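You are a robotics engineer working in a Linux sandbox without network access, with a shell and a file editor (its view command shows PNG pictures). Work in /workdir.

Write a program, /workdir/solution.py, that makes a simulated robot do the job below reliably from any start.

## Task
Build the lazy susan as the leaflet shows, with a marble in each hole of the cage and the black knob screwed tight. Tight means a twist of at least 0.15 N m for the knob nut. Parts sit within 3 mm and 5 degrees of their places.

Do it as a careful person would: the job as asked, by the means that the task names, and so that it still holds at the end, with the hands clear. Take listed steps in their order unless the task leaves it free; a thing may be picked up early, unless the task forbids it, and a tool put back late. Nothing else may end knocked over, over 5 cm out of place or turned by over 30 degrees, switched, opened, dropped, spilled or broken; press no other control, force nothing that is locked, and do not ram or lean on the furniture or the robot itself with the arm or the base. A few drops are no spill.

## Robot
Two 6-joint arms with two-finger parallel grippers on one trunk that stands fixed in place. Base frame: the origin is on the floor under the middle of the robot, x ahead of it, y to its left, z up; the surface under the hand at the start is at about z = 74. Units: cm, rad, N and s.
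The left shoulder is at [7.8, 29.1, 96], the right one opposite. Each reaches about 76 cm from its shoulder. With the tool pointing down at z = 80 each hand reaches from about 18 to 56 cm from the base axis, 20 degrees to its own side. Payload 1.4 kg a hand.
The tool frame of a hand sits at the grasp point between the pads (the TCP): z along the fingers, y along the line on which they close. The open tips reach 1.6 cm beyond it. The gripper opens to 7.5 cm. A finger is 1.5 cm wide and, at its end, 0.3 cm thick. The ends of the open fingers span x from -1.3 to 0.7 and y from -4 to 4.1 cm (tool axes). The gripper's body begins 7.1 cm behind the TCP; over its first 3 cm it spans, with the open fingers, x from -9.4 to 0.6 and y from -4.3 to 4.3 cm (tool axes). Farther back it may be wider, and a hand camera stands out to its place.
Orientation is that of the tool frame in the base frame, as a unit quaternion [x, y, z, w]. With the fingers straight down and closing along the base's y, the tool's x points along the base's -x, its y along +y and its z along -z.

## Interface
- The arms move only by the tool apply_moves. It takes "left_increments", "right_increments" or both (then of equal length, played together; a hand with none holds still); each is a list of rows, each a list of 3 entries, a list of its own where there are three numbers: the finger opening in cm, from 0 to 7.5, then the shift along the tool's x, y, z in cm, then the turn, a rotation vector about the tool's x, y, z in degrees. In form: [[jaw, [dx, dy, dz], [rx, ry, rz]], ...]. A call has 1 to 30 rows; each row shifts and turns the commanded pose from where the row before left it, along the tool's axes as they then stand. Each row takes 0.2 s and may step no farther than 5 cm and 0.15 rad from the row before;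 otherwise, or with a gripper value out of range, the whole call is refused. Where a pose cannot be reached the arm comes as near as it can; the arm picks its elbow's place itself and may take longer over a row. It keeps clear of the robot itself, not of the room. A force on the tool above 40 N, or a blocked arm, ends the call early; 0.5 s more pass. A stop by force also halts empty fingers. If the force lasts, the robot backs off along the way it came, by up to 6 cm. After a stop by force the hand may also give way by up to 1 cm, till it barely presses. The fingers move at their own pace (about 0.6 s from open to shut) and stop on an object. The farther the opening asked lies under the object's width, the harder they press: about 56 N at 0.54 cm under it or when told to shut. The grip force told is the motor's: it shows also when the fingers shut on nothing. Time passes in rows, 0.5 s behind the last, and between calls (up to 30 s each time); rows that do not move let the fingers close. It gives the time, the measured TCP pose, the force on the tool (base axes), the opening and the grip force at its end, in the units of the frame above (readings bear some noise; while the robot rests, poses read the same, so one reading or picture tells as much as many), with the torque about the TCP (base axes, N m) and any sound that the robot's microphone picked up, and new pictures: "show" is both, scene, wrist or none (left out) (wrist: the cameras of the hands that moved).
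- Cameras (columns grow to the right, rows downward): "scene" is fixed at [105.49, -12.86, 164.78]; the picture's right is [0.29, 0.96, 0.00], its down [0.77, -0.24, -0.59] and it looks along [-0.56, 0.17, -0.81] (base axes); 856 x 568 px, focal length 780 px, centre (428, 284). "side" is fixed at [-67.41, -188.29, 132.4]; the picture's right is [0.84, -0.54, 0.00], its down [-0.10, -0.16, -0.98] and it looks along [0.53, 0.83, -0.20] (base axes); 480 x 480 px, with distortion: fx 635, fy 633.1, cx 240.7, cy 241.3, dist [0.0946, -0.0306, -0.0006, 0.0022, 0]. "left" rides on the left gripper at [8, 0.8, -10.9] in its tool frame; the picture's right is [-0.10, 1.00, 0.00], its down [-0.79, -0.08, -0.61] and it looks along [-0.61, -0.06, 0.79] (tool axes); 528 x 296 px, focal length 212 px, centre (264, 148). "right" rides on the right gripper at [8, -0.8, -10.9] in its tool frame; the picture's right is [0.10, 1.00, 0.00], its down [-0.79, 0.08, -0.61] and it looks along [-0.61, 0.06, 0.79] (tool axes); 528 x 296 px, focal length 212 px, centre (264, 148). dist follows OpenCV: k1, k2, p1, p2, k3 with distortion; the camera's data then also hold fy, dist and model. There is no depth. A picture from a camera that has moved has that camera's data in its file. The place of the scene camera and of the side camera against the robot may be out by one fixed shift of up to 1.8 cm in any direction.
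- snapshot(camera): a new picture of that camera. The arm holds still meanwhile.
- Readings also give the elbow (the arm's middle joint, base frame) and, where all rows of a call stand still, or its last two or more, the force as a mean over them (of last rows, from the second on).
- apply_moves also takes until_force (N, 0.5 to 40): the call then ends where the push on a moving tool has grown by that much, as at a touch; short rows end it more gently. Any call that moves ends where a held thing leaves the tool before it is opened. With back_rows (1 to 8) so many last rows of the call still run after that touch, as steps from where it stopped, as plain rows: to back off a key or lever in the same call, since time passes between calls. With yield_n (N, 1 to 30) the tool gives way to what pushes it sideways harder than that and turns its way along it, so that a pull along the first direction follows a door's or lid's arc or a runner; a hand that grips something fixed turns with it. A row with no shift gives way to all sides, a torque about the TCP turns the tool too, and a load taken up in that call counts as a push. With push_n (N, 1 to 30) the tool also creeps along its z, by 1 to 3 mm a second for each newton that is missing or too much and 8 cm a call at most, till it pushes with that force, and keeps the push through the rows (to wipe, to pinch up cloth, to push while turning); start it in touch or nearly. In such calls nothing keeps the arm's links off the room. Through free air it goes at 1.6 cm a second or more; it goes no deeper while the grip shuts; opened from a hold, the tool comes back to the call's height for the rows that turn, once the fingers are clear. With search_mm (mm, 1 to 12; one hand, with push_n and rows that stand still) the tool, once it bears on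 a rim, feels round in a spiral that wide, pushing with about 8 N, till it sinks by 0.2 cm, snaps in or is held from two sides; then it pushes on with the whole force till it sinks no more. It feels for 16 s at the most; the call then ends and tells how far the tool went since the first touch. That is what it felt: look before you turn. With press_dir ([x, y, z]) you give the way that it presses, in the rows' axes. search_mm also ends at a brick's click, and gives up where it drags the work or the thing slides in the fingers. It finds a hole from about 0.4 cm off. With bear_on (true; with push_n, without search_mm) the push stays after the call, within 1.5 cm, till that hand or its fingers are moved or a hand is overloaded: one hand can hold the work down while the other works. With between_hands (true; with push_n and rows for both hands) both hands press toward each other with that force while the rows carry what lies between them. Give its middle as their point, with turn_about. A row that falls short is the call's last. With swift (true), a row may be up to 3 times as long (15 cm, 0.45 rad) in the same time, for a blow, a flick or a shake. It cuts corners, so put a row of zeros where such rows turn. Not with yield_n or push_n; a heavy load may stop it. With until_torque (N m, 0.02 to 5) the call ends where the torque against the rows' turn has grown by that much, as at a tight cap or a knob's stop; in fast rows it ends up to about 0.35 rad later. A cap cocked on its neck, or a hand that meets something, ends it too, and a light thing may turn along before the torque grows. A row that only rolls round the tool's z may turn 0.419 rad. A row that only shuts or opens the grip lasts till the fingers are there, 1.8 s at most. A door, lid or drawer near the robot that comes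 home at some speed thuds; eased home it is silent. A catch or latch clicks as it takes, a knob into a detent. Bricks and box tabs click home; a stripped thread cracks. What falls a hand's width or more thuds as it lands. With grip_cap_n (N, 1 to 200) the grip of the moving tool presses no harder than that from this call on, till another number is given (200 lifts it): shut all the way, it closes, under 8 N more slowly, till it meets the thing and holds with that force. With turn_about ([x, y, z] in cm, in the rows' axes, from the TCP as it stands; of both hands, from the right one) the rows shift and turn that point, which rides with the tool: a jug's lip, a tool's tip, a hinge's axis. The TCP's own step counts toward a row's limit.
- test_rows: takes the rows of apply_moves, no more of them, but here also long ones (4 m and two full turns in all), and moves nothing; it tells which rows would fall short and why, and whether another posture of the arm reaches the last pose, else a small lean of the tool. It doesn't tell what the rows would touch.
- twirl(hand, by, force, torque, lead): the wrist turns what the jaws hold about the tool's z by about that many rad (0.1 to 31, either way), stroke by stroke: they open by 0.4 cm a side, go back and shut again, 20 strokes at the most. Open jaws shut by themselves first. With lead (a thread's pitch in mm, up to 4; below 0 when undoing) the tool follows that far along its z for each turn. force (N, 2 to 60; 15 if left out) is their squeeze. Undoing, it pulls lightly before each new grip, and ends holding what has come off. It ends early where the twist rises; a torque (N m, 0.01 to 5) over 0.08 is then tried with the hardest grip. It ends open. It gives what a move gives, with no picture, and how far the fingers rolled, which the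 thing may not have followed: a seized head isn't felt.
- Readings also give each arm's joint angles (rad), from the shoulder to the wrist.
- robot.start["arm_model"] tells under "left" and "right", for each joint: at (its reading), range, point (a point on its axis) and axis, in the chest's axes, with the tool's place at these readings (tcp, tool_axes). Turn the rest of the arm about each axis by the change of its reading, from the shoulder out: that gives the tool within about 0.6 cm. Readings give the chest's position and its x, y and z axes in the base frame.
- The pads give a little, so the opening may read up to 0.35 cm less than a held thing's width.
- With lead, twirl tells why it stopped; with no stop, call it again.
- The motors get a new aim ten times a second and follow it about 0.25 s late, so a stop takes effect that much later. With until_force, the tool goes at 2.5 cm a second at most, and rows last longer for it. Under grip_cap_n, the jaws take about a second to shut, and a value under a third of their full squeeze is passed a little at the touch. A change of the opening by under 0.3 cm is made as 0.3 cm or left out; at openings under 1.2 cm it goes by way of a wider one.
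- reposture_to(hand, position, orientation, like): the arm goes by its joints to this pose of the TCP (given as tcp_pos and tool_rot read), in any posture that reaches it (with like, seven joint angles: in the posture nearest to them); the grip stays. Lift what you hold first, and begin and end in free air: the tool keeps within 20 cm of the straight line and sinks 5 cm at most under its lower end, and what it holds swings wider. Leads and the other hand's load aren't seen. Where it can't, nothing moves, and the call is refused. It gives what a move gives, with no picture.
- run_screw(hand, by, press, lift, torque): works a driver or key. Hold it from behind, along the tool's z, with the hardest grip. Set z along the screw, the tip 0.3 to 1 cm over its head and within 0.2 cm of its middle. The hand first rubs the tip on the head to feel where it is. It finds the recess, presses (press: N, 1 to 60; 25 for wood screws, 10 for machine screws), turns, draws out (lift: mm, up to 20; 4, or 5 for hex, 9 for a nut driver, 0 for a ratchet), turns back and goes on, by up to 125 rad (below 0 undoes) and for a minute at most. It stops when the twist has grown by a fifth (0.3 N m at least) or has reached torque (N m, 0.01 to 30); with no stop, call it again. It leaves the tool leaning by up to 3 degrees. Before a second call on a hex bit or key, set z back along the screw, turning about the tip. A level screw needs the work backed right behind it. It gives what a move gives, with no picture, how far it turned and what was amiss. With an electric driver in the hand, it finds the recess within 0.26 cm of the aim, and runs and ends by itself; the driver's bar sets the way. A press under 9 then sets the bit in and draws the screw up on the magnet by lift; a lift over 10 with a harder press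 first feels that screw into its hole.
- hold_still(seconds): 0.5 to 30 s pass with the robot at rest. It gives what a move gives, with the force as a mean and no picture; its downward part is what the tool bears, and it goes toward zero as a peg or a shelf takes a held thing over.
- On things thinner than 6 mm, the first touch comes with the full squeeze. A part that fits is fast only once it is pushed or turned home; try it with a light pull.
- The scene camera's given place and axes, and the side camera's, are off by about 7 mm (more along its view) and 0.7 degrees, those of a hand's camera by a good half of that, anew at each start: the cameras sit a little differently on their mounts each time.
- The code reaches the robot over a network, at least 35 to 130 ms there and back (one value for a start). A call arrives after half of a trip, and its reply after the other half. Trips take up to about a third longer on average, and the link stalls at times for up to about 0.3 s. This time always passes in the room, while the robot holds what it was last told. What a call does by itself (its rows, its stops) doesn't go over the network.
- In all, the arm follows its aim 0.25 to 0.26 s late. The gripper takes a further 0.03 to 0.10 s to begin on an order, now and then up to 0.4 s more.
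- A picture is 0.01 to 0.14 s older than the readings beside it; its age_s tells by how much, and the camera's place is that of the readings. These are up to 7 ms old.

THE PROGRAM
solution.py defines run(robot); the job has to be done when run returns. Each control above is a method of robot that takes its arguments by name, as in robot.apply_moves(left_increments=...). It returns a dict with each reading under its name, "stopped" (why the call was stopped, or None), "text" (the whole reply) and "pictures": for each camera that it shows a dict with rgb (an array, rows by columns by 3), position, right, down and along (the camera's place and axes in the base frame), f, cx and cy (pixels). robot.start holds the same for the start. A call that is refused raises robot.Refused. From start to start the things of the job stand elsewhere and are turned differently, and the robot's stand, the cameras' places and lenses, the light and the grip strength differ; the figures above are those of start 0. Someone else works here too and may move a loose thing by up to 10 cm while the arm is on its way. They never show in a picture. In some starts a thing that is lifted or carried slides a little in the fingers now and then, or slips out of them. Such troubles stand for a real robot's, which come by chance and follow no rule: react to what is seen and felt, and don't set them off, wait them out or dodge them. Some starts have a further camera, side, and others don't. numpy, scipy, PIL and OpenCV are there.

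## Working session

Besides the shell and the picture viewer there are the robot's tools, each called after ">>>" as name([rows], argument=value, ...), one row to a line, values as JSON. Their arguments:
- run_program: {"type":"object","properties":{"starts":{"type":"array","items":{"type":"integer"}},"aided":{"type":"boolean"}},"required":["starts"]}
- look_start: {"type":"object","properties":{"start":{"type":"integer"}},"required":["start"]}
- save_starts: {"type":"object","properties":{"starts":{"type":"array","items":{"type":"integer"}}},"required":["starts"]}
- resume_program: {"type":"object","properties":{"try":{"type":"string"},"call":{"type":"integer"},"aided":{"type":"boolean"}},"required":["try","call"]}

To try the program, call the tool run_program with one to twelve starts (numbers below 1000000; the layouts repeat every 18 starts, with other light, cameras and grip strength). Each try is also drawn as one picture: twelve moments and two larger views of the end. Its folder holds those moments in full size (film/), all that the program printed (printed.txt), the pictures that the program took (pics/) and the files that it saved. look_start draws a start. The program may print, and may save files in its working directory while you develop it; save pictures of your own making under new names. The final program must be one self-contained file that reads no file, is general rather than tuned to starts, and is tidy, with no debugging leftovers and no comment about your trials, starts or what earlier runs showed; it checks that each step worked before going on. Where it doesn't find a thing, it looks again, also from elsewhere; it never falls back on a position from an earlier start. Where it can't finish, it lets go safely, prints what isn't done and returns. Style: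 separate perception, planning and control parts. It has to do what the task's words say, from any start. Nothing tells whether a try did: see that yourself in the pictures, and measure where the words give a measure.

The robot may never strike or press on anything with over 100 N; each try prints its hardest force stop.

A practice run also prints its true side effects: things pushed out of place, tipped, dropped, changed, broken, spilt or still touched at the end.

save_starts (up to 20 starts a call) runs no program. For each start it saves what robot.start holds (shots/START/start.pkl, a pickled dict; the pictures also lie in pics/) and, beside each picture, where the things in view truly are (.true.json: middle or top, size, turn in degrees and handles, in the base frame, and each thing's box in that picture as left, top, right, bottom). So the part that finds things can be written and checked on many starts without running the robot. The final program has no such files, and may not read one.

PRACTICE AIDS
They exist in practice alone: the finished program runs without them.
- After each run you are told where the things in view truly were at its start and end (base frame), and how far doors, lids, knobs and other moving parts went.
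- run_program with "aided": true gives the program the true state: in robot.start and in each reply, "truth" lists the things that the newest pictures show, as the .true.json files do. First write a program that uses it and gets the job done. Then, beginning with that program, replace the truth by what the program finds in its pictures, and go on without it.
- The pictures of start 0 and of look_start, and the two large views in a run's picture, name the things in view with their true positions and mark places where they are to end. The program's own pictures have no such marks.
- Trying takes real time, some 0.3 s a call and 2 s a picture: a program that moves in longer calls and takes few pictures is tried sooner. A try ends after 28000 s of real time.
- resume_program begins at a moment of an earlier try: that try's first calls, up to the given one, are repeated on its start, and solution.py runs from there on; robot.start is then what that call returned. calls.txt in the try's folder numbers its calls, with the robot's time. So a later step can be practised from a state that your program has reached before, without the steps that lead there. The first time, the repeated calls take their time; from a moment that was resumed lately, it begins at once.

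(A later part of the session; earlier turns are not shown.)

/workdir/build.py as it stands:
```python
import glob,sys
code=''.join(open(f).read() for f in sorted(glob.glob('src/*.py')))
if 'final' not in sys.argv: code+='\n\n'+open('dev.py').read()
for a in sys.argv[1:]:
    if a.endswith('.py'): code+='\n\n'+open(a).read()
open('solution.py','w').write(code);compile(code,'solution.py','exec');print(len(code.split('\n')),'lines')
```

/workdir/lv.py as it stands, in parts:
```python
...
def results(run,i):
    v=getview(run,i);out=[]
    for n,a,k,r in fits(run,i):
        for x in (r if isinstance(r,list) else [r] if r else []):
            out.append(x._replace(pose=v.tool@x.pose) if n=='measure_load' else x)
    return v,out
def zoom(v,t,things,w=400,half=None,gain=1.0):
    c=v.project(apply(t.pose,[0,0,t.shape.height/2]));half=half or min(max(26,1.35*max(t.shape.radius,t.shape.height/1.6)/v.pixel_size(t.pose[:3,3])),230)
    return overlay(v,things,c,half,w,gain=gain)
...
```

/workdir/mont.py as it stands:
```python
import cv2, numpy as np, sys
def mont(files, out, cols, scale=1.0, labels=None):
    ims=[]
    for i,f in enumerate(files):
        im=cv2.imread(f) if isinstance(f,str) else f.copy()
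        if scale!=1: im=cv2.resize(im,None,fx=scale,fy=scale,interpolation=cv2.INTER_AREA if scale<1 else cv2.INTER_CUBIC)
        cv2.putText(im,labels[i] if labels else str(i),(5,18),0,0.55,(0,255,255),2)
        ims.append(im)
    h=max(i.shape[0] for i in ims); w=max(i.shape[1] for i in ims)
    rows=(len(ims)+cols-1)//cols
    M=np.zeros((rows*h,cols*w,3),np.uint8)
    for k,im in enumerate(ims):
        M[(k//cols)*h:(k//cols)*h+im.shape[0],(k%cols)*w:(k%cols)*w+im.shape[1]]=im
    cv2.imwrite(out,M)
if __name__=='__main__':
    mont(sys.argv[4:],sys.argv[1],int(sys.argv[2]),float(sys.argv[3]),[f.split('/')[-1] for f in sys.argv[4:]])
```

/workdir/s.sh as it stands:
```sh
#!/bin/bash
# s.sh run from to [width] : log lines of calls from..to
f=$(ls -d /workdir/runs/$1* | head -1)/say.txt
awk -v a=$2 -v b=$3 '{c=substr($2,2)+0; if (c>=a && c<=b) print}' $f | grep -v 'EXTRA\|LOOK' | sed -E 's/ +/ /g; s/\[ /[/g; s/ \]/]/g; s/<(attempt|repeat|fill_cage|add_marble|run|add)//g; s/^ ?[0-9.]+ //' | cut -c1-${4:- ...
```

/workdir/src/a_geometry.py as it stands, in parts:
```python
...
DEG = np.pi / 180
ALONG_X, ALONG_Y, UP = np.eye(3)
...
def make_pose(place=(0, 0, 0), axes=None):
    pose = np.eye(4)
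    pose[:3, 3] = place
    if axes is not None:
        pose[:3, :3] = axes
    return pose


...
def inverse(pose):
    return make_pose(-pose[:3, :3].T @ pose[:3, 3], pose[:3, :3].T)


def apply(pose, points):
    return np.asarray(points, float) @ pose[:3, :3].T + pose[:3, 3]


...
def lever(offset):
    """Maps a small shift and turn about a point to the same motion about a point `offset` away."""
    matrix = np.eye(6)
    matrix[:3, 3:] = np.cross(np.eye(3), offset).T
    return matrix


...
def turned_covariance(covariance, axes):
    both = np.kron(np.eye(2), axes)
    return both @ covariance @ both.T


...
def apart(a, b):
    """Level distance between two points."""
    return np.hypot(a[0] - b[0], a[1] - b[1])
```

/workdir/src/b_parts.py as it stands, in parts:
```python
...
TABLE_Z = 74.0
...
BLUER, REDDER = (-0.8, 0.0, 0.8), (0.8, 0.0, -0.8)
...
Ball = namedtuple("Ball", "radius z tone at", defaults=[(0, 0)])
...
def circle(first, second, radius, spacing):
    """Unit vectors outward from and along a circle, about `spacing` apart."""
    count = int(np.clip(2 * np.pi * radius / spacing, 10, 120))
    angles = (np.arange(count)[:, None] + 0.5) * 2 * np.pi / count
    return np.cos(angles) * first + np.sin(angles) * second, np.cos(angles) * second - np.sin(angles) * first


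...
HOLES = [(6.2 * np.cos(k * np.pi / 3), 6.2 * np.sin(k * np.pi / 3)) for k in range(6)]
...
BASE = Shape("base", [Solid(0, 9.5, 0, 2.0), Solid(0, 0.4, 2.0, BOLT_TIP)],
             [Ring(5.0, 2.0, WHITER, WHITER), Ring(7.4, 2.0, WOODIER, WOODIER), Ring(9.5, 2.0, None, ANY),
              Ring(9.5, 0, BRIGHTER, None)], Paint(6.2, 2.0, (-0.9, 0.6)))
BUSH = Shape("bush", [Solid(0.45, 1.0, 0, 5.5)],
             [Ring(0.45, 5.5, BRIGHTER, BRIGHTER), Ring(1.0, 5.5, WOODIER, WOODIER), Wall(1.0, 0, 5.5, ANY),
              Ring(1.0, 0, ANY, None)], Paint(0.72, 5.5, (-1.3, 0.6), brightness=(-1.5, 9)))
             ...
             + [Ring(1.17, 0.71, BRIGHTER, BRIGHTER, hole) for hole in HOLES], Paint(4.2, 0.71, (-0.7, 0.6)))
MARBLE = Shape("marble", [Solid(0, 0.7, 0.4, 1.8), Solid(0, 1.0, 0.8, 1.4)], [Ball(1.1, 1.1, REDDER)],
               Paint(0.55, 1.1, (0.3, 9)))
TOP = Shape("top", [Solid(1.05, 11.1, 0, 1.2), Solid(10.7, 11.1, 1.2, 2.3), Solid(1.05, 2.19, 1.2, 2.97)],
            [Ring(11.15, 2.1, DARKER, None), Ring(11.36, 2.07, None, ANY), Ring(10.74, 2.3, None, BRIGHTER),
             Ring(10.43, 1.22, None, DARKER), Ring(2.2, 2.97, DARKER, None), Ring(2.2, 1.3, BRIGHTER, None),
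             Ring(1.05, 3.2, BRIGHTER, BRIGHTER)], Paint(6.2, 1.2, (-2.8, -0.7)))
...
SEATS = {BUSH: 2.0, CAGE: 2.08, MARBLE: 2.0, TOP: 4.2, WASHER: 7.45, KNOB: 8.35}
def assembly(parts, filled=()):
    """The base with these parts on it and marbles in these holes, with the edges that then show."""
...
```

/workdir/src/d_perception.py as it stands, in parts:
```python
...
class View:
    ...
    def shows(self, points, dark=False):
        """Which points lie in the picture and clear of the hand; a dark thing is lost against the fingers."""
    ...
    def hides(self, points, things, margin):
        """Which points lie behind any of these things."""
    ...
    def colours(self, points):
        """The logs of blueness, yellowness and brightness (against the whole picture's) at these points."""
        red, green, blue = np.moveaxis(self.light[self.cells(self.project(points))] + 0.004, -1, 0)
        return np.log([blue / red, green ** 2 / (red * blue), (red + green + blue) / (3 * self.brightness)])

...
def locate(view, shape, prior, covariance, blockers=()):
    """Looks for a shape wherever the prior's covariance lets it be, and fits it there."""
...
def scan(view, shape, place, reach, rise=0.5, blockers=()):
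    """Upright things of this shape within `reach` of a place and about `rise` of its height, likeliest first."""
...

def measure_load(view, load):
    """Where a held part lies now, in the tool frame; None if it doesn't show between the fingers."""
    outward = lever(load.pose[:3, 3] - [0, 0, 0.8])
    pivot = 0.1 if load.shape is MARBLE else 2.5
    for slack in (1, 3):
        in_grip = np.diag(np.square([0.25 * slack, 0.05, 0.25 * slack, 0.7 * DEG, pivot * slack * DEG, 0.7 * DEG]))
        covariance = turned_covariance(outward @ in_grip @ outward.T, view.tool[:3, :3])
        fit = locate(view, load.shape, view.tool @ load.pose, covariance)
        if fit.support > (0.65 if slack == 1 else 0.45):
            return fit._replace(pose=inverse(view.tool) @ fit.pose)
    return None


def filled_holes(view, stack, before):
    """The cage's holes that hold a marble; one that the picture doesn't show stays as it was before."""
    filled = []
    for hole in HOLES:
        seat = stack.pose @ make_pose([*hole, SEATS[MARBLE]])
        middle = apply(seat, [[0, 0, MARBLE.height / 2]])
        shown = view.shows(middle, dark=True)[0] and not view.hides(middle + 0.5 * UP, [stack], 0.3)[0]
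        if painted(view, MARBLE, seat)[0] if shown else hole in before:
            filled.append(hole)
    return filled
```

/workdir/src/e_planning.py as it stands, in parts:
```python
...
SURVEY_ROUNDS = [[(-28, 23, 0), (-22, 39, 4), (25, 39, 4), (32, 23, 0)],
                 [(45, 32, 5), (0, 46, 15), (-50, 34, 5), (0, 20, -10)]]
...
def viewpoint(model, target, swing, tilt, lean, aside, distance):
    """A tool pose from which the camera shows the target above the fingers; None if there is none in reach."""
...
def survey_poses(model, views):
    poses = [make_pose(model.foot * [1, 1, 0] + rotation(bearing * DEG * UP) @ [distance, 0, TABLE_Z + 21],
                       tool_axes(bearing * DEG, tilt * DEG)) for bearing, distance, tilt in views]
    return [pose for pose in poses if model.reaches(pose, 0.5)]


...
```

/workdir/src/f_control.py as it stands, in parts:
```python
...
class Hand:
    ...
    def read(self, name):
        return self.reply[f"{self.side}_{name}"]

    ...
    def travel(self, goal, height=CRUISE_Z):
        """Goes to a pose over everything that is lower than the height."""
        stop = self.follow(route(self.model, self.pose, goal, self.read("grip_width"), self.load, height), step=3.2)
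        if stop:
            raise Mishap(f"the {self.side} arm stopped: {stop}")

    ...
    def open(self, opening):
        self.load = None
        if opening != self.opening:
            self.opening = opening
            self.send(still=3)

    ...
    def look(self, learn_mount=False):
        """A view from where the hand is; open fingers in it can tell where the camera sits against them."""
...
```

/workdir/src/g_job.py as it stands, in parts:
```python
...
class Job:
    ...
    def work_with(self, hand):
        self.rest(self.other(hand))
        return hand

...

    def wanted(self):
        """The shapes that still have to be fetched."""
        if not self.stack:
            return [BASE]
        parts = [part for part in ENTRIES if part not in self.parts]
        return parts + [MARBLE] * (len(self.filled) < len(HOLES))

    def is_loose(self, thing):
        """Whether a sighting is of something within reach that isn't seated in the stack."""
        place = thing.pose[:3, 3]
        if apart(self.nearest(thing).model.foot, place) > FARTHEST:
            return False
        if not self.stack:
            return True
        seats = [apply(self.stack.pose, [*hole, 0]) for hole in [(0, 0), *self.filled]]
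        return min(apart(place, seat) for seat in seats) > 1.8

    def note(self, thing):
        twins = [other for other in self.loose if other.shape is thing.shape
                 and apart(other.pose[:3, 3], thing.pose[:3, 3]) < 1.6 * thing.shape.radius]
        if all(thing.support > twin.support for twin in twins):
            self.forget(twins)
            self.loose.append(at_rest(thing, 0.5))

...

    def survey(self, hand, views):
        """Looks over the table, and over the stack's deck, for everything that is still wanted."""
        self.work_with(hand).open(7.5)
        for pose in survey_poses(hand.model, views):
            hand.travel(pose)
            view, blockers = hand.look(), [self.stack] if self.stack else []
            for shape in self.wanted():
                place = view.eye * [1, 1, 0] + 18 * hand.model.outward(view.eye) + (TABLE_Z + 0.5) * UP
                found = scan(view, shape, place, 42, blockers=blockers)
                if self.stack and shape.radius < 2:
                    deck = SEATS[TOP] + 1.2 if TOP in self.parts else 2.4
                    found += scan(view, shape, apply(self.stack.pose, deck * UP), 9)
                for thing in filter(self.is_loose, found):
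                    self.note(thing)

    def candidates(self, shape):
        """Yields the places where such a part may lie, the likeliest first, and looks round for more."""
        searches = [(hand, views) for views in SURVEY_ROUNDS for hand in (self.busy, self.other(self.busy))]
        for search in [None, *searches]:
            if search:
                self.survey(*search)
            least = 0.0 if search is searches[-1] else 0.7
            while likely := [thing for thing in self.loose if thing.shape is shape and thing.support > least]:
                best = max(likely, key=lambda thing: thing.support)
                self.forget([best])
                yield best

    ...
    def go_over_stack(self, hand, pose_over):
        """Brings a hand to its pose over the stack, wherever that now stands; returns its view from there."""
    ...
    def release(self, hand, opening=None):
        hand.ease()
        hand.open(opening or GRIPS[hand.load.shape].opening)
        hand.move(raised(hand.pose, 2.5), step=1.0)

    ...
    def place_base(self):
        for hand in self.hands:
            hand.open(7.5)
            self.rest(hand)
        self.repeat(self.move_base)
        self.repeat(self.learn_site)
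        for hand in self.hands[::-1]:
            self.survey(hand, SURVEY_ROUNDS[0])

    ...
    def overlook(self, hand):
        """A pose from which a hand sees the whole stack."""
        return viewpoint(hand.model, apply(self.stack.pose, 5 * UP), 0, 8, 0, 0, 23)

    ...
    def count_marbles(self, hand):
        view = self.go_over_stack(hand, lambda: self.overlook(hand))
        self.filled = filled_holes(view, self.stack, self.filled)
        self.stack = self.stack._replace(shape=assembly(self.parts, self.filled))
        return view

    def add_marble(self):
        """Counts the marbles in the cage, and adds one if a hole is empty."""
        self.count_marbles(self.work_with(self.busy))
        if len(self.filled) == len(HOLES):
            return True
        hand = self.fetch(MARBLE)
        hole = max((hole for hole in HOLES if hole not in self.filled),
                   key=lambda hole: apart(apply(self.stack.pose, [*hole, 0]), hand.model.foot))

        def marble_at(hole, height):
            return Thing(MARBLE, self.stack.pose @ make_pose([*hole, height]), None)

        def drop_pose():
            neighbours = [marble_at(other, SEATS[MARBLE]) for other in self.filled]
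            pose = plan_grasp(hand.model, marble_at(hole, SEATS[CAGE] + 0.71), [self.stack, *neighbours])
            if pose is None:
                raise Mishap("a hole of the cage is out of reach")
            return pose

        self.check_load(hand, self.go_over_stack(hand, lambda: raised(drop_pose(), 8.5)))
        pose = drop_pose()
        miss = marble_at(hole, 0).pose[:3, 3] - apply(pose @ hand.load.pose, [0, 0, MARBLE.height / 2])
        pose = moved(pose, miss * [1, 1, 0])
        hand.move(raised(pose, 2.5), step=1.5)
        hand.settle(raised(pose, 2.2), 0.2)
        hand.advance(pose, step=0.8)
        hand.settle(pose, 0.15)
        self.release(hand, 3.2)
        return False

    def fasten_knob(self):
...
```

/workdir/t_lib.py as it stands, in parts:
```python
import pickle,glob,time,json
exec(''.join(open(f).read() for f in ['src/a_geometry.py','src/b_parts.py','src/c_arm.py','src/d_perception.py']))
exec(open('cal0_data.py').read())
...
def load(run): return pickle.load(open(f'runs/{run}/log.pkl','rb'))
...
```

View /workdir/v/lv.png

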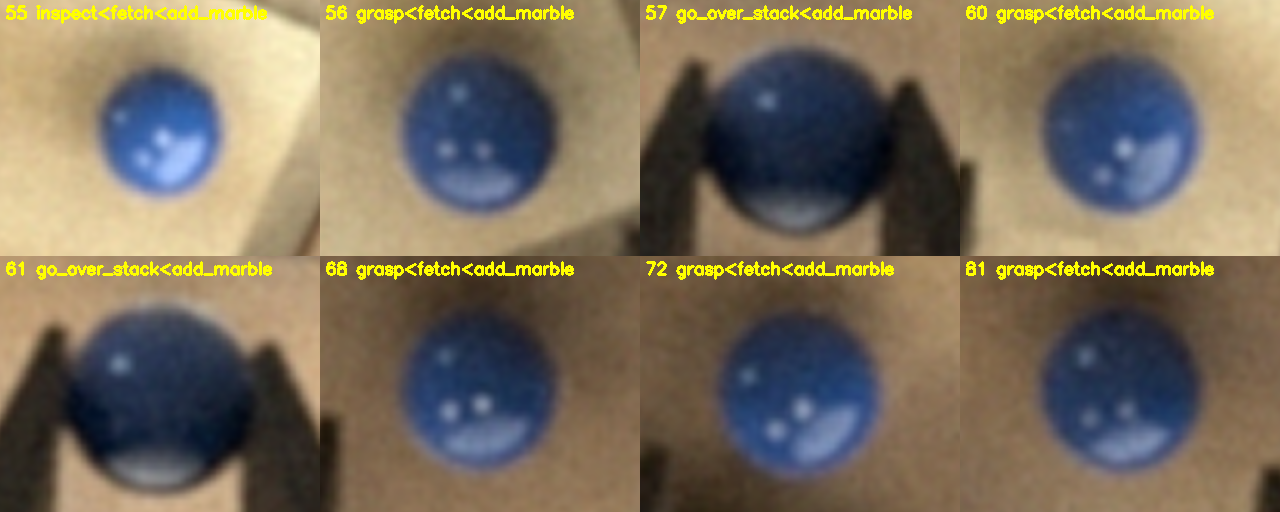

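```bash
cd /workdir && ./s.sh 017 38 58 150 | grep -v FIT; echo; ./s.sh 017 117 158 150| grep -v FIT
```

```text
c38 . l look<look<grasp n 1 p [55.28 2.33 82.63] yt -29 32 lag [-0.33 0.13 -0.04] F [-9.2 4. 1.] Tz -0.1 w 4.0 
c39 . l settle<grasp<fetch n 2 p [55.78 2.05 82.45] yt -30 33 lag [-0.09 -0.04 0.02] F [-9.1 6.5 0.] Tz -0.06 w 4.0 
c40 . l settle<grasp<fetch n 2 p [55.73 2.09 82.43] yt -29 32 lag [0.1 -0.17 0.03] F [4.6 -2.3 0.5] Tz -0.08 w 4.0 
c41 . l advance<grasp<fetch n 4 p [56. 1.93 81.96] yt -29 32 lag [0.1 -0.2 0.32] F [-9.7 5.3 0.8] Tz -0.07 w 4.0 
c42 . l advance<grasp<fetch n 4 p [56.24 1.85 81.24] yt -29 32 lag [0.08 -0.17 0.36] F [-9.3 4.8 0.8] Tz -0.02 w 4.0 
c43 . l advance<grasp<fetch n 4 p [56.74 1.73 80.46] yt -29 32 lag [0.24 -0.08 0.28] F [-9.9 4.9 0.] Tz 0.02 w 4.0 
c44 . l advance<grasp<fetch n 3 p [56.88 1.5 80.1] yt -29 32 lag [0.25 -0.11 0.36] F [-9.5 5.3 1.2] Tz -0.05 w 4.0 
c45 . l shut<grasp<fetch n 3 p [56.93 1.38 80.11] yt -29 32 lag [0.3 -0.23 0.37] F [-10.3 5.3 2.4] Tz 0.0 w 0.75 
c46 . l move<fetch<move_base n 6 p [56.07 1.94 81.07] yt -29 29 lag [-0.54 0.3 -1.27] F [6.4 -3. -8.1] Tz 0.0 w 0.75 
c47 . l travel<move_base n 14 p [30.95 0.3 83.34] yt -30 31 lag [-0.67 0.65 -0.52] F [0.4 0.8 -1.1] Tz -0.13 w 0.75 
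c48 . l advance<move_base n 3 p [31.07 0.19 82.68] yt -30 32 lag [-0.65 0.76 -0.57] F [-1.6 2.8 -2.] Tz -0.08 w 0.75 
c49 . l advance<move_base n 3 p [31.12 -0.06 82.06] yt -29 32 lag [-0.61 0.67 -0.56] F [-0.3 1.1 -1.3] Tz -0.09 w 0.75 
c50 . l advance<move_base n 3 p [30.99 -0.02 81.41] yt -29 32 lag [-0.72 0.67 -0.61] F [-0.7 1. -1.9] Tz -0.08 w 0.75 
c51 . l advance<move_base n 3 p [31.08 -0.14 80.95] yt -29 32 lag [-0.7 0.56 -0.46] F [-0.3 0.3 -1.2] Tz -0.08 w 0.75 
c52 . l advance<move_base n 3 p [31.04 0.16 80.25] yt -29 32 lag [-0.74 0.78 -0.56] F [0.1 -0.1 -0.5] Tz -0.06 w 0.75 
c53 . l advance<move_base n 3 p [31.06 0.04 79.97] yt -29 32 lag [-0.75 0.8 -0.23] F [-6.3 7.5 14.3] Tz 0.03 w 0.75 
c54 . l ease<release<move_base n 2 p [31.04 0. 80.06] yt -29 32 lag [-0.77 0.76 -0.45] F [-6.4 7.4 4.6] Tz -0.03 w 0.75 
c55 . l open<release<move_base n 3 p [31.58 -0.58 80.38] yt -29 34 lag [-0.23 0.2 -0.05] F [-2.4 4.4 2.6] Tz -0.03 w 3.95 
c56 . l move<release<move_base n 4 p [31.89 -0.81 82.66] yt -29 35 lag [0.07 -0.02 -0.23] F [0.1 -1.4 -3.5] Tz -0.02 w 3.95 
c57 . l open<calibrate<learn_site n 3 p [31.91 -0.78 82.73] yt -29 35 lag [0.09 0.01 -0.17] F [1. -3.1 -3.7] Tz 0.01 w 7.45 
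c58 . l travel<calibrate<learn_site n 9 p [24.95 8.37 93.4] yt -49 15 lag [0.14 -0.05 -0.03] F [-1.5 0.5 -2.6] Tz 0.05 w 7.45 

c117 . r look<look<grasp n 1 p [61.75 -37.04 81.06] yt -7 36 lag [-0.07 -0. 0.05] F [-10.4 1.8 0.7] Tz 0.07 w 4.0 
c118 . r settle<grasp<fetch n 2 p [61.81 -36.98 80.86] yt -7 36 lag [-0.1 0.05 0.1] F [-10. 0.7 1.8] Tz 0.05 w 4.0 
c119 . r advance<grasp<fetch n 4 p [62.34 -37.07 80.21] yt -7 36 lag [-0.03 0.05 0.1] F [-10.8 0. 0.5] Tz 0.06 w 4.0 
c120 . r advance<grasp<fetch n 4 p [62.75 -37.15 79.63] yt -7 36 lag [-0.05 0.04 0.2] F [-8.6 1. 1.9] Tz 0.07 w 4.0 
c121 . r advance<grasp<fetch n 4 p [63.26 -37.21 78.94] yt -7 36 lag [0.02 0.03 0.18] F [-11.3 2. 1.9] Tz 0.09 w 4.0 
c122 . r advance<grasp<fetch n 3 p [63.78 -37.34 78.72] yt -8 37 lag [0.3 -0.07 0.37] F [-7.1 0.6 2.] Tz -0.02 w 4.0 
c123 . r shut<grasp<fetch n 3 p [63.93 -37.32 78.74] yt -7 37 lag [0.45 -0.05 0.4] F [-6.2 2.3 2.] Tz 0.01 w 1.83 
c124 . r move<fetch n 6 p [63.55 -37.17 80.36] yt -7 36 lag [0.06 0.1 -0.48] F [0.3 -0.2 -4.] Tz 0.03 w 1.83 
c125 . r travel<go_over_stack<line_up n 22 p [31.02 0.05 89.94] yt 51 36 lag [-0.25 -0.35 -0.31] F [0.3 -0.9 -2.6] Tz 0.08 w 1.83 
c126 . r look<look<go_over_stack n 1 p [31.03 0.04 89.95] yt 51 36 lag [-0.24 -0.35 -0.3] F [0. -0.1 -1.1] Tz 0.08 w 1.83 
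c127 . r settle<thread n 2 p [31.29 -0. 89.25] yt 50 40 lag [-0.23 -0.28 -0.38] F [3.7 4.4 -0.9] Tz 0.06 w 1.83 
c128 . r advance<thread n 3 p [31.46 0.05 89.01] yt 50 41 lag [-0.06 -0.19 -0.13] F [1.3 0.9 1.5] Tz 0.09 w 1.83 
c129 . r advance<thread n 3 p [31.39 -0.06 88.54] yt 50 41 lag [-0.03 -0.22 -0.11] F [-0.9 -1.3 2.9] Tz 0.07 w 1.83 
c130 . r settle<thread n 2 p [31.43 -0.09 88.49] yt 50 41 lag [0.1 -0.27 -0.08] F [-2.2 -2.1 0.6] Tz 0.04 w 1.83 
c131 . r settle<thread n 2 p [31.42 0.11 88.47] yt 50 41 lag [0.21 -0.11 -0.07] F [-3.4 -4.2 -0.4] Tz -0.01 w 1.83 
c132 . r settle<thread n 2 p [31.35 -0.01 88.43] yt 50 41 lag [0.26 -0.08 -0.09] F [2.6 2.7 -0.9] Tz -0.05 w 1.83 
c133 . r advance<thread n 2 p [31.24 -0.09 88.22] yt 50 41 lag [0.18 -0.13 -0.06] F [1.2 1.5 -0.5] Tz -0.02 w 1.83 
c134 . r advance<thread n 2 p [31.19 -0.18 87.91] yt 50 40 lag [0.08 -0.26 -0.12] F [-1.6 -0.2 2.] Tz -0.02 w 1.83 
c135 . r advance<thread n 2 p [31.27 -0.04 87.74] yt 50 40 lag [0.09 -0.2 -0.04] F [-2.3 -1. 2.9] Tz 0.0 w 1.83 
c136 . r advance<thread n 2 p [31.36 -0.02 87.47] yt 50 41 lag [0.15 -0.18 -0.06] F [-0.7 0.5 3.] Tz -0.03 w 1.83 
c137 . r advance<thread n 2 p [31.31 0.01 87.22] yt 50 41 lag [0.15 -0.12 -0.06] F [0.2 -0.1 3.2] Tz 0.05 w 1.83 
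c138 . r advance<press_home n 3 p [31.3 0.01 86.78] yt 50 41 lag [0.14 -0.11 -0.01] F [-0.2 0.4 3.1] Tz 0.03 w 1.83 
c139 . r advance<press_home n 3 p [31.37 0.01 86.34] yt 50 41 lag [0.19 -0.11 0.05] F [-1. -0.1 2.8] Tz -0.03 w 1.83 
c140 . r advance<press_home n 3 p [31.3 0.12 85.87] yt 50 41 lag [0.16 0.01 0.08] F [-0.3 0. 2.6] Tz 0.08 w 1.83 
c141 . r advance<press_home n 3 p [31.41 0.08 85.46] yt 50 41 lag [0.26 0.05 0.16] F [-4.3 -3.4 3.1] Tz -0.03 w 1.83 
c142 . r advance<press_home n 3 p [31.43 0.09 85.04] yt 50 41 lag [0.35 0.11 0.24] F [-1.5 0.4 5.8] Tz -0.04 w 1.83 
c143 . r advance<press_home n 3 p [31.39 0.15 84.61] yt 50 42 lag [0.39 0.23 0.3] F [-1.2 -1.9 3.5] Tz -0.04 w 1.83 
c144 . r advance<press_home n 3 p [31.36 0.22 84.19] yt 50 42 lag [0.41 0.41 0.38] F [-0.5 -1.8 2.4] Tz 0.0 w 1.83 
c145 . r advance<press_home n 3 p [31.5 0.12 83.72] yt 50 42 lag [0.58 0.46 0.4] F [-3.3 -2. 2.5] Tz -0.06 w 1.83 
c146 . r advance<press_home n 3 p [31.39 0.2 83.37] yt 50 42 lag [0.6 0.62 0.55] F [1.3 1.6 3.9] Tz 0.03 w 1.83 
c147 . r advance<press_home n 3 p [31.35 0.22 82.89] yt 50 42 lag [0.61 0.78 0.57] F [1.7 1.1 4.4] Tz -0.03 w 1.83 
c148 . r advance<press_home n 3 p [31.47 0.12 82.48] yt 50 42 lag [0.76 0.83 0.65] F [-2.3 -0.7 2.4] Tz -0.04 w 1.83 
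c149 . r advance<press_home n 3 p [31.39 0.12 82.08] yt 50 42 lag [0.78 0.92 0.75] F [0.6 1.7 3.8] Tz -0.05 w 1.83 
c150 . r advance<press_home n 3 p [31.39 0.08 81.57] yt 50 41 lag [0.83 0.96 0.73] F [-0.7 -0.6 1.6] Tz -0.01 w 1.83 
c151 . r advance<press_home n 3 p [31.28 0.03 81.1] yt 50 41 lag [0.77 0.96 0.76] F [1.4 1.6 4.3] Tz -0.02 w 1.83 
c152 . r advance<press_home n 2 p [31.24 0.05 80.98] yt 50 41 lag [0.71 1. 0.76] F [2.2 1.1 4.] Tz 0.07 w 1.83 
c153 . r advance<press_home n 2 p [31.29 -0.03 80.61] yt 50 41 lag [0.7 0.94 0.68] F [1. 2.7 4.4] Tz 0.01 w 1.83 
c154 . r advance<press_home n 2 p [31.21 0. 80.3] yt 50 41 lag [0.6 0.95 0.67] F [0.6 0.6 3.4] Tz 0.01 w 1.83 
c155 . r advance<press_home n 2 p [31.26 -0.04 80.25] yt 50 41 lag [0.58 0.91 0.74] F [0.3 -0.1 8.1] Tz 0.05 w 1.83 
c156 . r ease<release<press_home n 2 p [31.25 -0.02 80.29] yt 50 41 lag [0.57 0.93 0.63] F [2.4 1.9 4.3] Tz 0.04 w 1.83 
c157 . r open<release<press_home n 3 p [30.82 -0.69 79.8] yt 50 39 lag [0.13 0.25 0.13] F [-2.7 -1.5 1.7] Tz 0.03 w 4.03 
c158 . r move<release<press_home n 4 p [30.79 -0.81 81.97] yt 49 39 lag [0.09 0.13 -0.21] F [0.2 0.1 -3.9] Tz 0.04 w 4.03 
```

```bash
cd /workdir && python lv.py 017 z420 3 44 45 46 && python - <<'EOF'
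import os;os.chdir('/workdir')
from lv import *
import shutil
a=cv2.imread('v/lv.png')
ims=[]
for i in (44,45,46):
    v,ts=results('017',i);ims.append(zoom(v,ts[-1],[],420))
cv2.imwrite('v/lv.png',np.r_[a,np.concatenate(ims,1)])
EOF
./s.sh 017 179 211 150 | grep -v FIT | sed 's/ \. r / /'
```

```text
c179 look<look<line_up n 1 p [30.45 -0.76 88.1] yt 50 24 lag [-0.15 -0.13 -0.45] F [4.9 4. -0.5] Tz 0.06 w 3.69 
c180 settle<thread n 2 p [30.6 -0.56 87.62] yt 50 24 lag [-0.15 -0.16 -0.14] F [1.9 0. 0.8] Tz 0.04 w 3.69 
c181 settle<thread n 2 p [30.64 -0.48 87.33] yt 50 24 lag [-0.1 -0.12 -0.1] F [-1.4 -2.8 0.7] Tz 0.08 w 3.69 
c182 advance<thread n 3 p [30.61 -0.52 86.89] yt 50 24 lag [-0.12 -0.13 -0.04] F [0.9 -2. 1.2] Tz 0.05 w 3.69 
c183 advance<thread n 3 p [30.63 -0.51 86.42] yt 50 24 lag [-0.1 -0.12 -0.02] F [-0.1 -0.6 0.9] Tz 0.0 w 3.69 
c184 advance<thread n 3 p [30.62 -0.56 85.89] yt 50 24 lag [-0.09 -0.17 -0.05] F [-0.4 1. 1.5] Tz 0.0 w 3.69 
c185 advance<thread n 3 p [30.6 -0.56 85.42] yt 50 24 lag [-0.11 -0.2 -0.02] F [-2. -2.7 -0.2] Tz 0.05 w 3.69 
c186 advance<thread n 3 p [30.65 -0.45 84.91] yt 50 24 lag [-0.06 -0.12 -0.04] F [-0.8 -0.6 2.1] Tz 0.01 w 3.69 
c187 advance<thread n 3 p [30.6 -0.56 84.34] yt 50 24 lag [-0.09 -0.18 -0.11] F [-2. -2.1 -0.2] Tz -0.02 w 3.69 
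c188 advance<thread n 2 p [30.62 -0.55 84.11] yt 50 24 lag [-0.07 -0.2 -0.09] F [0.3 -0.2 1.2] Tz -0.04 w 3.69 
c189 advance<thread n 2 p [30.62 -0.47 83.94] yt 50 24 lag [-0.07 -0.16 -0.01] F [0.2 -0.5 2.1] Tz -0.01 w 3.69 
c190 advance<thread n 2 p [30.64 -0.54 83.6] yt 50 24 lag [-0.04 -0.19 -0.11] F [0.3 -0.3 2.1] Tz -0.06 w 3.69 
c191 advance<thread n 2 p [30.64 -0.54 83.42] yt 50 24 lag [-0.01 -0.22 -0.04] F [-1. -0.7 1.5] Tz -0.03 w 3.69 
c192 advance<thread n 2 p [30.63 -0.5 83.16] yt 50 24 lag [-0.01 -0.2 -0.05] F [0.1 -1. 3.2] Tz -0.04 w 3.69 
c193 advance<thread n 2 p [30.56 -0.5 83.06] yt 50 24 lag [-0.07 -0.2 -0.07] F [0.5 -0.8 1.9] Tz -0.06 w 3.69 
c194 advance<press_home n 3 p [30.62 -0.45 82.77] yt 50 25 lag [-0.01 -0.14 0.14] F [-1.7 -3.5 8.9] Tz -0.04 w 3.69 
c195 advance<press_home n 3 p [30.63 -0.47 82.45] yt 50 24 lag [0.05 -0.12 0.32] F [-3.1 -4.5 13.9] Tz -0.05 w 3.69 
c196 advance<press_home n 3 p [30.63 -0.48 82.08] yt 50 24 lag [0.09 -0.1 0.45] F [-1.9 -4.1 17.9] Tz -0.01 w 3.69 
c197 advance<press_home n 3 p [30.6 -0.47 81.57] yt 50 24 lag [0.11 -0.07 0.43] F [-2.5 -4.3 17.6] Tz 0.0 w 3.69 
c198 advance<press_home n 3 p [30.6 -0.51 81.05] yt 50 25 lag [0.14 -0.08 0.41] F [-2.8 -3.7 17.] Tz 0.01 w 3.69 
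c199 advance<press_home n 3 p [30.6 -0.48 80.59] yt 50 24 lag [0.16 -0.05 0.44] F [-2. -5.2 18.4] Tz -0.01 w 3.69 
c200 advance<press_home n 3 p [30.6 -0.5 80.07] yt 50 24 lag [0.19 -0.04 0.42] F [-1.9 -3.5 18.6] Tz -0.02 w 3.69 
c201 advance<press_home n 3 p [30.62 -0.5 79.64] yt 50 24 lag [0.23 -0.03 0.49] F [-2.4 -4. 17.9] Tz -0.02 w 3.69 
c202 advance<press_home n 3 p [30.63 -0.52 79.08] yt 50 24 lag [0.28 -0.05 0.42] F [-4.6 -5.8 17.] Tz -0.01 w 3.69 
c203 advance<press_home n 2 p [30.66 -0.55 78.74] yt 50 25 lag [0.36 -0.08 0.38] F [-3.1 -3.1 17.] Tz -0.02 w 3.69 
c204 advance<press_home n 2 p [30.61 -0.5 78.54] yt 50 25 lag [0.38 -0.07 0.48] F [-2. -3.3 17.4] Tz -0.02 w 3.69 
c205 advance<press_home n 2 p [30.6 -0.5 78.35] yt 50 24 lag [0.4 -0.07 0.59] F [-4.2 -5.9 20.9] Tz 0.07 w 3.69 
c206 advance<press_home n 2 p [30.59 -0.48 78.3] yt 50 24 lag [0.42 -0.05 0.65] F [-4.3 -6.4 22.6] Tz 0.17 w 3.69 
c207 ease<release<press_home n 2 p [30.63 -0.45 78.44] yt 50 25 lag [0.46 -0.02 0.29] F [1.2 -1. 12.1] Tz 0.08 w 3.69 
c208 ease<release<press_home n 2 p [30.63 -0.45 78.51] yt 50 25 lag [0.46 -0.02 0.1] F [-0.1 -1.6 4.2] Tz 0.11 w 3.69 
c209 open<release<press_home n 3 p [30.87 -0.57 78.56] yt 50 25 lag [0.71 -0.14 0.14] F [2.6 0. 3.7] Tz 0.03 w 5.98 
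c210 move<release<press_home n 4 p [30.46 -0.56 80.48] yt 50 24 lag [0.29 -0.12 -0.43] F [0.6 0.8 -4.4] Tz 0.01 w 6.0 
c211 travel n 8 p [29.39 -1.83 88.64] yt 50 9 lag [0.25 0.26 -0.1] F [-5. -3.7 -1.6] Tz 0.02 w 6.0 
```

View /workdir/v/lv.png

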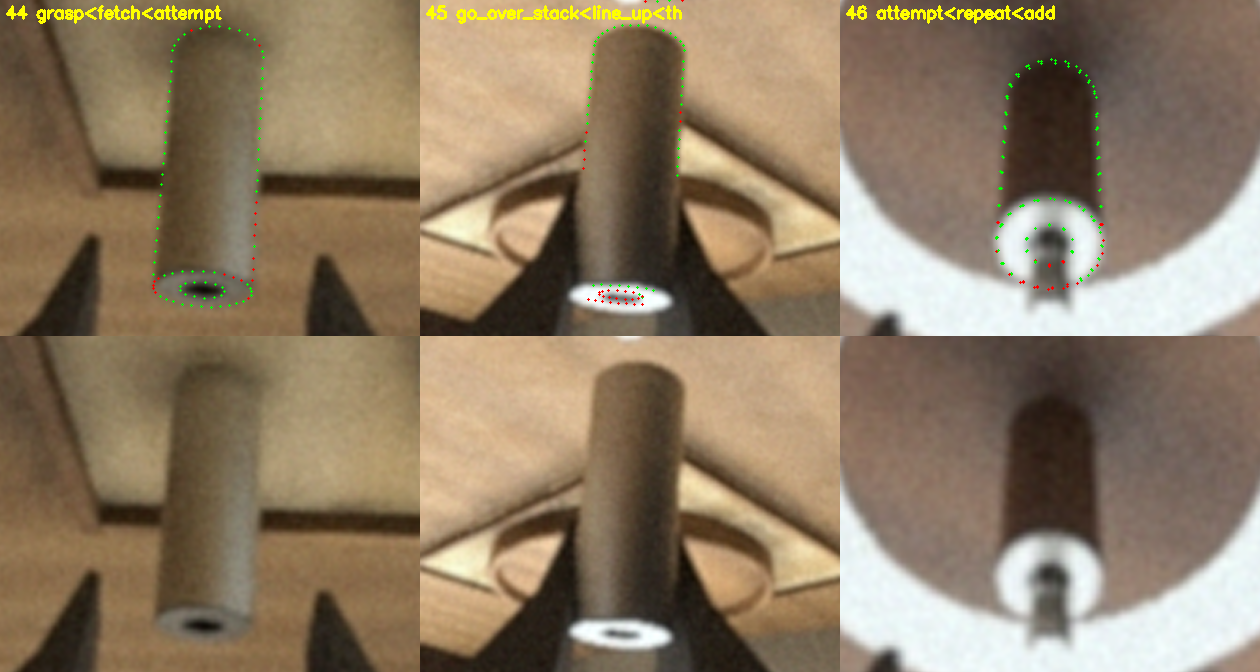

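```bash
cd /workdir && cat > ed.py <<'EOF'
A,B,C,D,E,F,G=['src/'+n for n in ('a_geometry.py','b_parts.py','c_arm.py','d_perception.py','e_planning.py','f_control.py','g_job.py')]
def sub(f,a,b):
    s=open(f).read(); assert s.count(a)==1,(f,s.count(a),a); open(f,'w').write(s.replace(a,b))
def between(f,a,b,new):
    s=open(f).read(); assert s.count(a)==1,(f,s.count(a),a); i=s.index(a); j=s.index(b,i+1) if b else len(s); open(f,'w').write(s[:i]+new+s[j:])
EOF
python - <<'EOF'
from ed import *
sub(B,'[Ball(1.1, 1.1, REDDER)]','[Ball(1.06, 1.1, REDDER)]')
between(D,'def measure_load(',None,'''def measure_load(view, load):
    """Where a held part lies now, in the tool frame; None if it doesn't show between the fingers."""
    outward = lever(load.pose[:3, 3] - [0, 0, 0.8])
    pivot = 0.1 if load.shape is MARBLE else 2.5
    fits = []
    for slack in (0.3, 1, 3):
        in_grip = np.diag(np.square([0.3 * slack, 0.05, 0.3 * slack, 0.7 * DEG, pivot * slack * DEG, 0.7 * DEG]))
        covariance = turned_covariance(outward @ in_grip @ outward.T, view.tool[:3, :3])
        fits.append(locate(view, load.shape, view.tool @ load.pose, covariance))
    fit = fits[np.argmax([fit.support - 0.08 * k for k, fit in enumerate(fits)])]
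    return fit._replace(pose=inverse(view.tool) @ fit.pose) if fit.support > 0.45 else None


def filled_holes(view, stack, before):
    """The cage's holes that hold a marble; one that the picture doesn't show stays as it was before."""
    filled = []
    for hole in HOLES:
        seat = stack.pose @ make_pose([*hole, SEATS[MARBLE]])
        points = apply(seat, MARBLE.paint.radius * circle(ALONG_X, ALONG_Y, 1, 0.5)[0] + MARBLE.paint.z * UP)
        shown = view.shows(points, dark=True) & ~view.hides(points, [stack._replace(shape=assembly([BUSH]))], 0.3)
        blue = view.colours(points)[0] > MARBLE.paint.blueness[0]
        if blue[shown].mean() > 0.6 if shown.mean() > 0.4 else hole in before:
            filled.append(hole)
    return filled
''')
sub(G,'''        seats = [apply(self.stack.pose, [*hole, 0]) for hole in [(0, 0), *self.filled]]
        return min(apart(place, seat) for seat in seats) > 1.8
''','''        if apart(place, self.stack.pose[:3, 3]) < BASE.radius and place[2] < TABLE_Z + 1.3:
            return False
        seats = [apply(self.stack.pose, [*hole, 0]) for hole in [(0, 0), *self.filled]]
        return min(apart(place, seat) for seat in seats) > 1.8
''')
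between(G,'    def wanted(self):','    def is_loose(','')
between(G,'    def survey(self','    def candidates(','''    def survey(self, hand, views, shapes):
        """Looks over the table, and over what is built on the base, for things of these shapes."""
        self.work_with(hand).open(7.5)
        for pose in survey_poses(hand.model, views):
            hand.travel(pose)
            view, blockers = hand.look(), [self.stack] if self.stack else []
            for shape in shapes:
                place = view.eye * [1, 1, 0] + 18 * hand.model.outward(view.eye) + (TABLE_Z + 0.5) * UP
                found = scan(view, shape, place, 42, blockers=blockers)
                if self.parts and shape.radius < 2:
                    deck = SEATS[TOP] + 1.2 if TOP in self.parts else 2.4
                    found += scan(view, shape, apply(self.stack.pose, deck * UP), 9)
                for thing in filter(self.is_loose, found):
                    self.note(thing)

''')
sub(G,'self.survey(*search)','self.survey(*search, [shape])')
sub(G,'self.survey(hand, SURVEY_ROUNDS[0])','self.survey(hand, SURVEY_ROUNDS[0], list(SEATS))')
sub(G,'''        view = self.go_over_stack(hand, lambda: self.overlook(hand))
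        self.filled = filled_holes(view, self.stack, self.filled)
        self.stack = self.stack._replace(shape=assembly(self.parts, self.filled))
        return view
''','''        hand.open(7.5)
        view = self.go_over_stack(hand, lambda: self.overlook(hand))
        self.filled = filled_holes(view, self.stack, self.filled)
        self.stack = self.stack._replace(shape=assembly(self.parts, self.filled))
''')
sub(G,'''        self.release(hand, 3.2)
''','''        self.release(hand, 3.2)
        self.filled.append(hole)
''')
sub(G,'return viewpoint(hand.model, apply(self.stack.pose, 5 * UP), 0, 8, 0, 0, 23)','return viewpoint(hand.model, apply(self.stack.pose, 4 * UP), 0, 8, 0, 0, 25)')
EOF
python build.py; ./s.sh 017 220 243 150 | grep -v FIT | sed 's/ \. r / /'
```

```text
1640 lines
c220 look<look<grasp n 1 p [44.1 -19.77 80.04] yt 60 0 lag [-0.01 0.13 0.1] F [-3.5 -0.8 1.6] Tz -0.07 w 3.59 
c221 settle<grasp<fetch n 2 p [43.87 -19.85 79.12] yt 60 0 lag [-0. 0.02 0.07] F [-0.4 -0.5 3.7] Tz -0.03 w 3.59 
c222 advance<grasp<fetch n 4 p [43.93 -19.81 78.4] yt 60 0 lag [0.06 -0.02 0.15] F [-0.5 -1. 2.9] Tz -0.02 w 3.59 
c223 advance<grasp<fetch n 4 p [43.86 -19.79 77.59] yt 60 0 lag [0.02 -0.05 0.14] F [-2.7 -1.4 1.6] Tz 0.0 w 3.59 
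c224 advance<grasp<fetch n 4 p [43.9 -19.78 76.8] yt 60 0 lag [0.05 -0.07 0.15] F [0.5 -0.2 2.9] Tz 0.0 w 3.59 
c225 advance<grasp<fetch n 3 p [43.81 -19.77 76.54] yt 60 0 lag [-0.02 -0.09 0.39] F [5.8 0.2 9.7] Tz 0.0 w 3.59 
c226 advance<grasp<fetch n 2 p [43.8 -19.78 76.5] yt 60 0 lag [-0.07 -0.12 0.58] F [5.6 0.7 12.] Tz 0.06 w 3.59 
c227 ease<grasp<fetch n 2 p [43.81 -19.78 76.54] yt 60 0 lag [-0.06 -0.12 0.37] F [5.3 1.9 9.5] Tz 0.03 w 3.59 
c228 ease<grasp<fetch n 2 p [43.83 -19.78 76.58] yt 60 0 lag [-0.04 -0.12 0.22] F [4.4 0.7 6.4] Tz 0.04 w 3.59 
c229 ease<grasp<fetch n 2 p [43.87 -19.79 76.62] yt 60 0 lag [0. -0.13 0.15] F [1.7 0.2 4.2] Tz 0.06 w 3.59 
c230 shut<grasp<fetch n 3 p [43.89 -19.84 76.63] yt 60 0 lag [0.02 -0.18 0.15] F [-4.8 -1.4 2.5] Tz 0.01 w 2.1 
c231 move<fetch n 6 p [44.01 -19.75 78.51] yt 60 0 lag [0.14 -0.08 -0.47] F [0.9 0.4 -3.5] Tz 0.05 w 2.1 
c232 travel<go_over_stack n 15 p [32.93 6.14 87.62] yt 54 1 lag [0.3 0.28 -0.03] F [-8.4 -8.5 -2.2] Tz 0.06 w 2.1 
c233 look<look<go_over_stack n 1 p [32.88 6.08 87.63] yt 54 1 lag [0.25 0.21 -0.02] F [-7.2 -8.8 -1.2] Tz 0.09 w 2.1 
c234 move n 7 p [32.63 5.44 81.17] yt 53 1 lag [0.13 -0.12 0.08] F [-7.6 -7.3 1.2] Tz 0.04 w 2.1 
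c235 settle n 2 p [32.77 5.8 80.83] yt 53 0 lag [0.15 -0.07 0.15] F [-0.5 -0.5 1.8] Tz 0.02 w 2.1 
c236 advance n 4 p [32.82 5.84 79.94] yt 53 0 lag [0.2 0.01 0.06] F [-8.2 -7.4 0.6] Tz -0.04 w 2.1 
c237 advance n 4 p [32.71 5.7 79.19] yt 53 0 lag [0.14 -0.06 0.11] F [-1.7 -1. 2.1] Tz -0.04 w 2.1 
c238 advance n 3 p [32.7 5.72 78.45] yt 53 0 lag [0.09 -0.07 0.03] F [1.3 1.8 1.6] Tz -0.06 w 2.1 
c239 open<release n 3 p [32.8 5.87 78.39] yt 53 0 lag [0.19 0.08 -0.03] F [-7.3 -7.8 -0.2] Tz -0.06 w 3.2 
c240 move<release n 4 p [32.81 5.83 80.46] yt 53 0 lag [0.2 0.05 -0.46] F [0.6 0.2 -2.6] Tz -0.03 w 3.2 
c241 travel<go_over_stack<count_marbles n 7 p [29.36 -2.45 88.36] yt 50 8 lag [-0.07 -0.16 -0.28] F [4.7 4.8 -0.3] Tz -0.06 w 3.2 
c242 look<look<go_over_stack n 1 p [29.38 -2.43 88.37] yt 50 8 lag [-0.05 -0.14 -0.28] F [4.3 4.8 -0.5] Tz -0.06 w 3.2 
c243 open<inspect<fetch n 3 p [29.38 -2.47 88.32] yt 50 8 lag [-0.05 -0.17 -0.33] F [5.2 5.7 -0.3] Tz -0.02 w 3.6 
```

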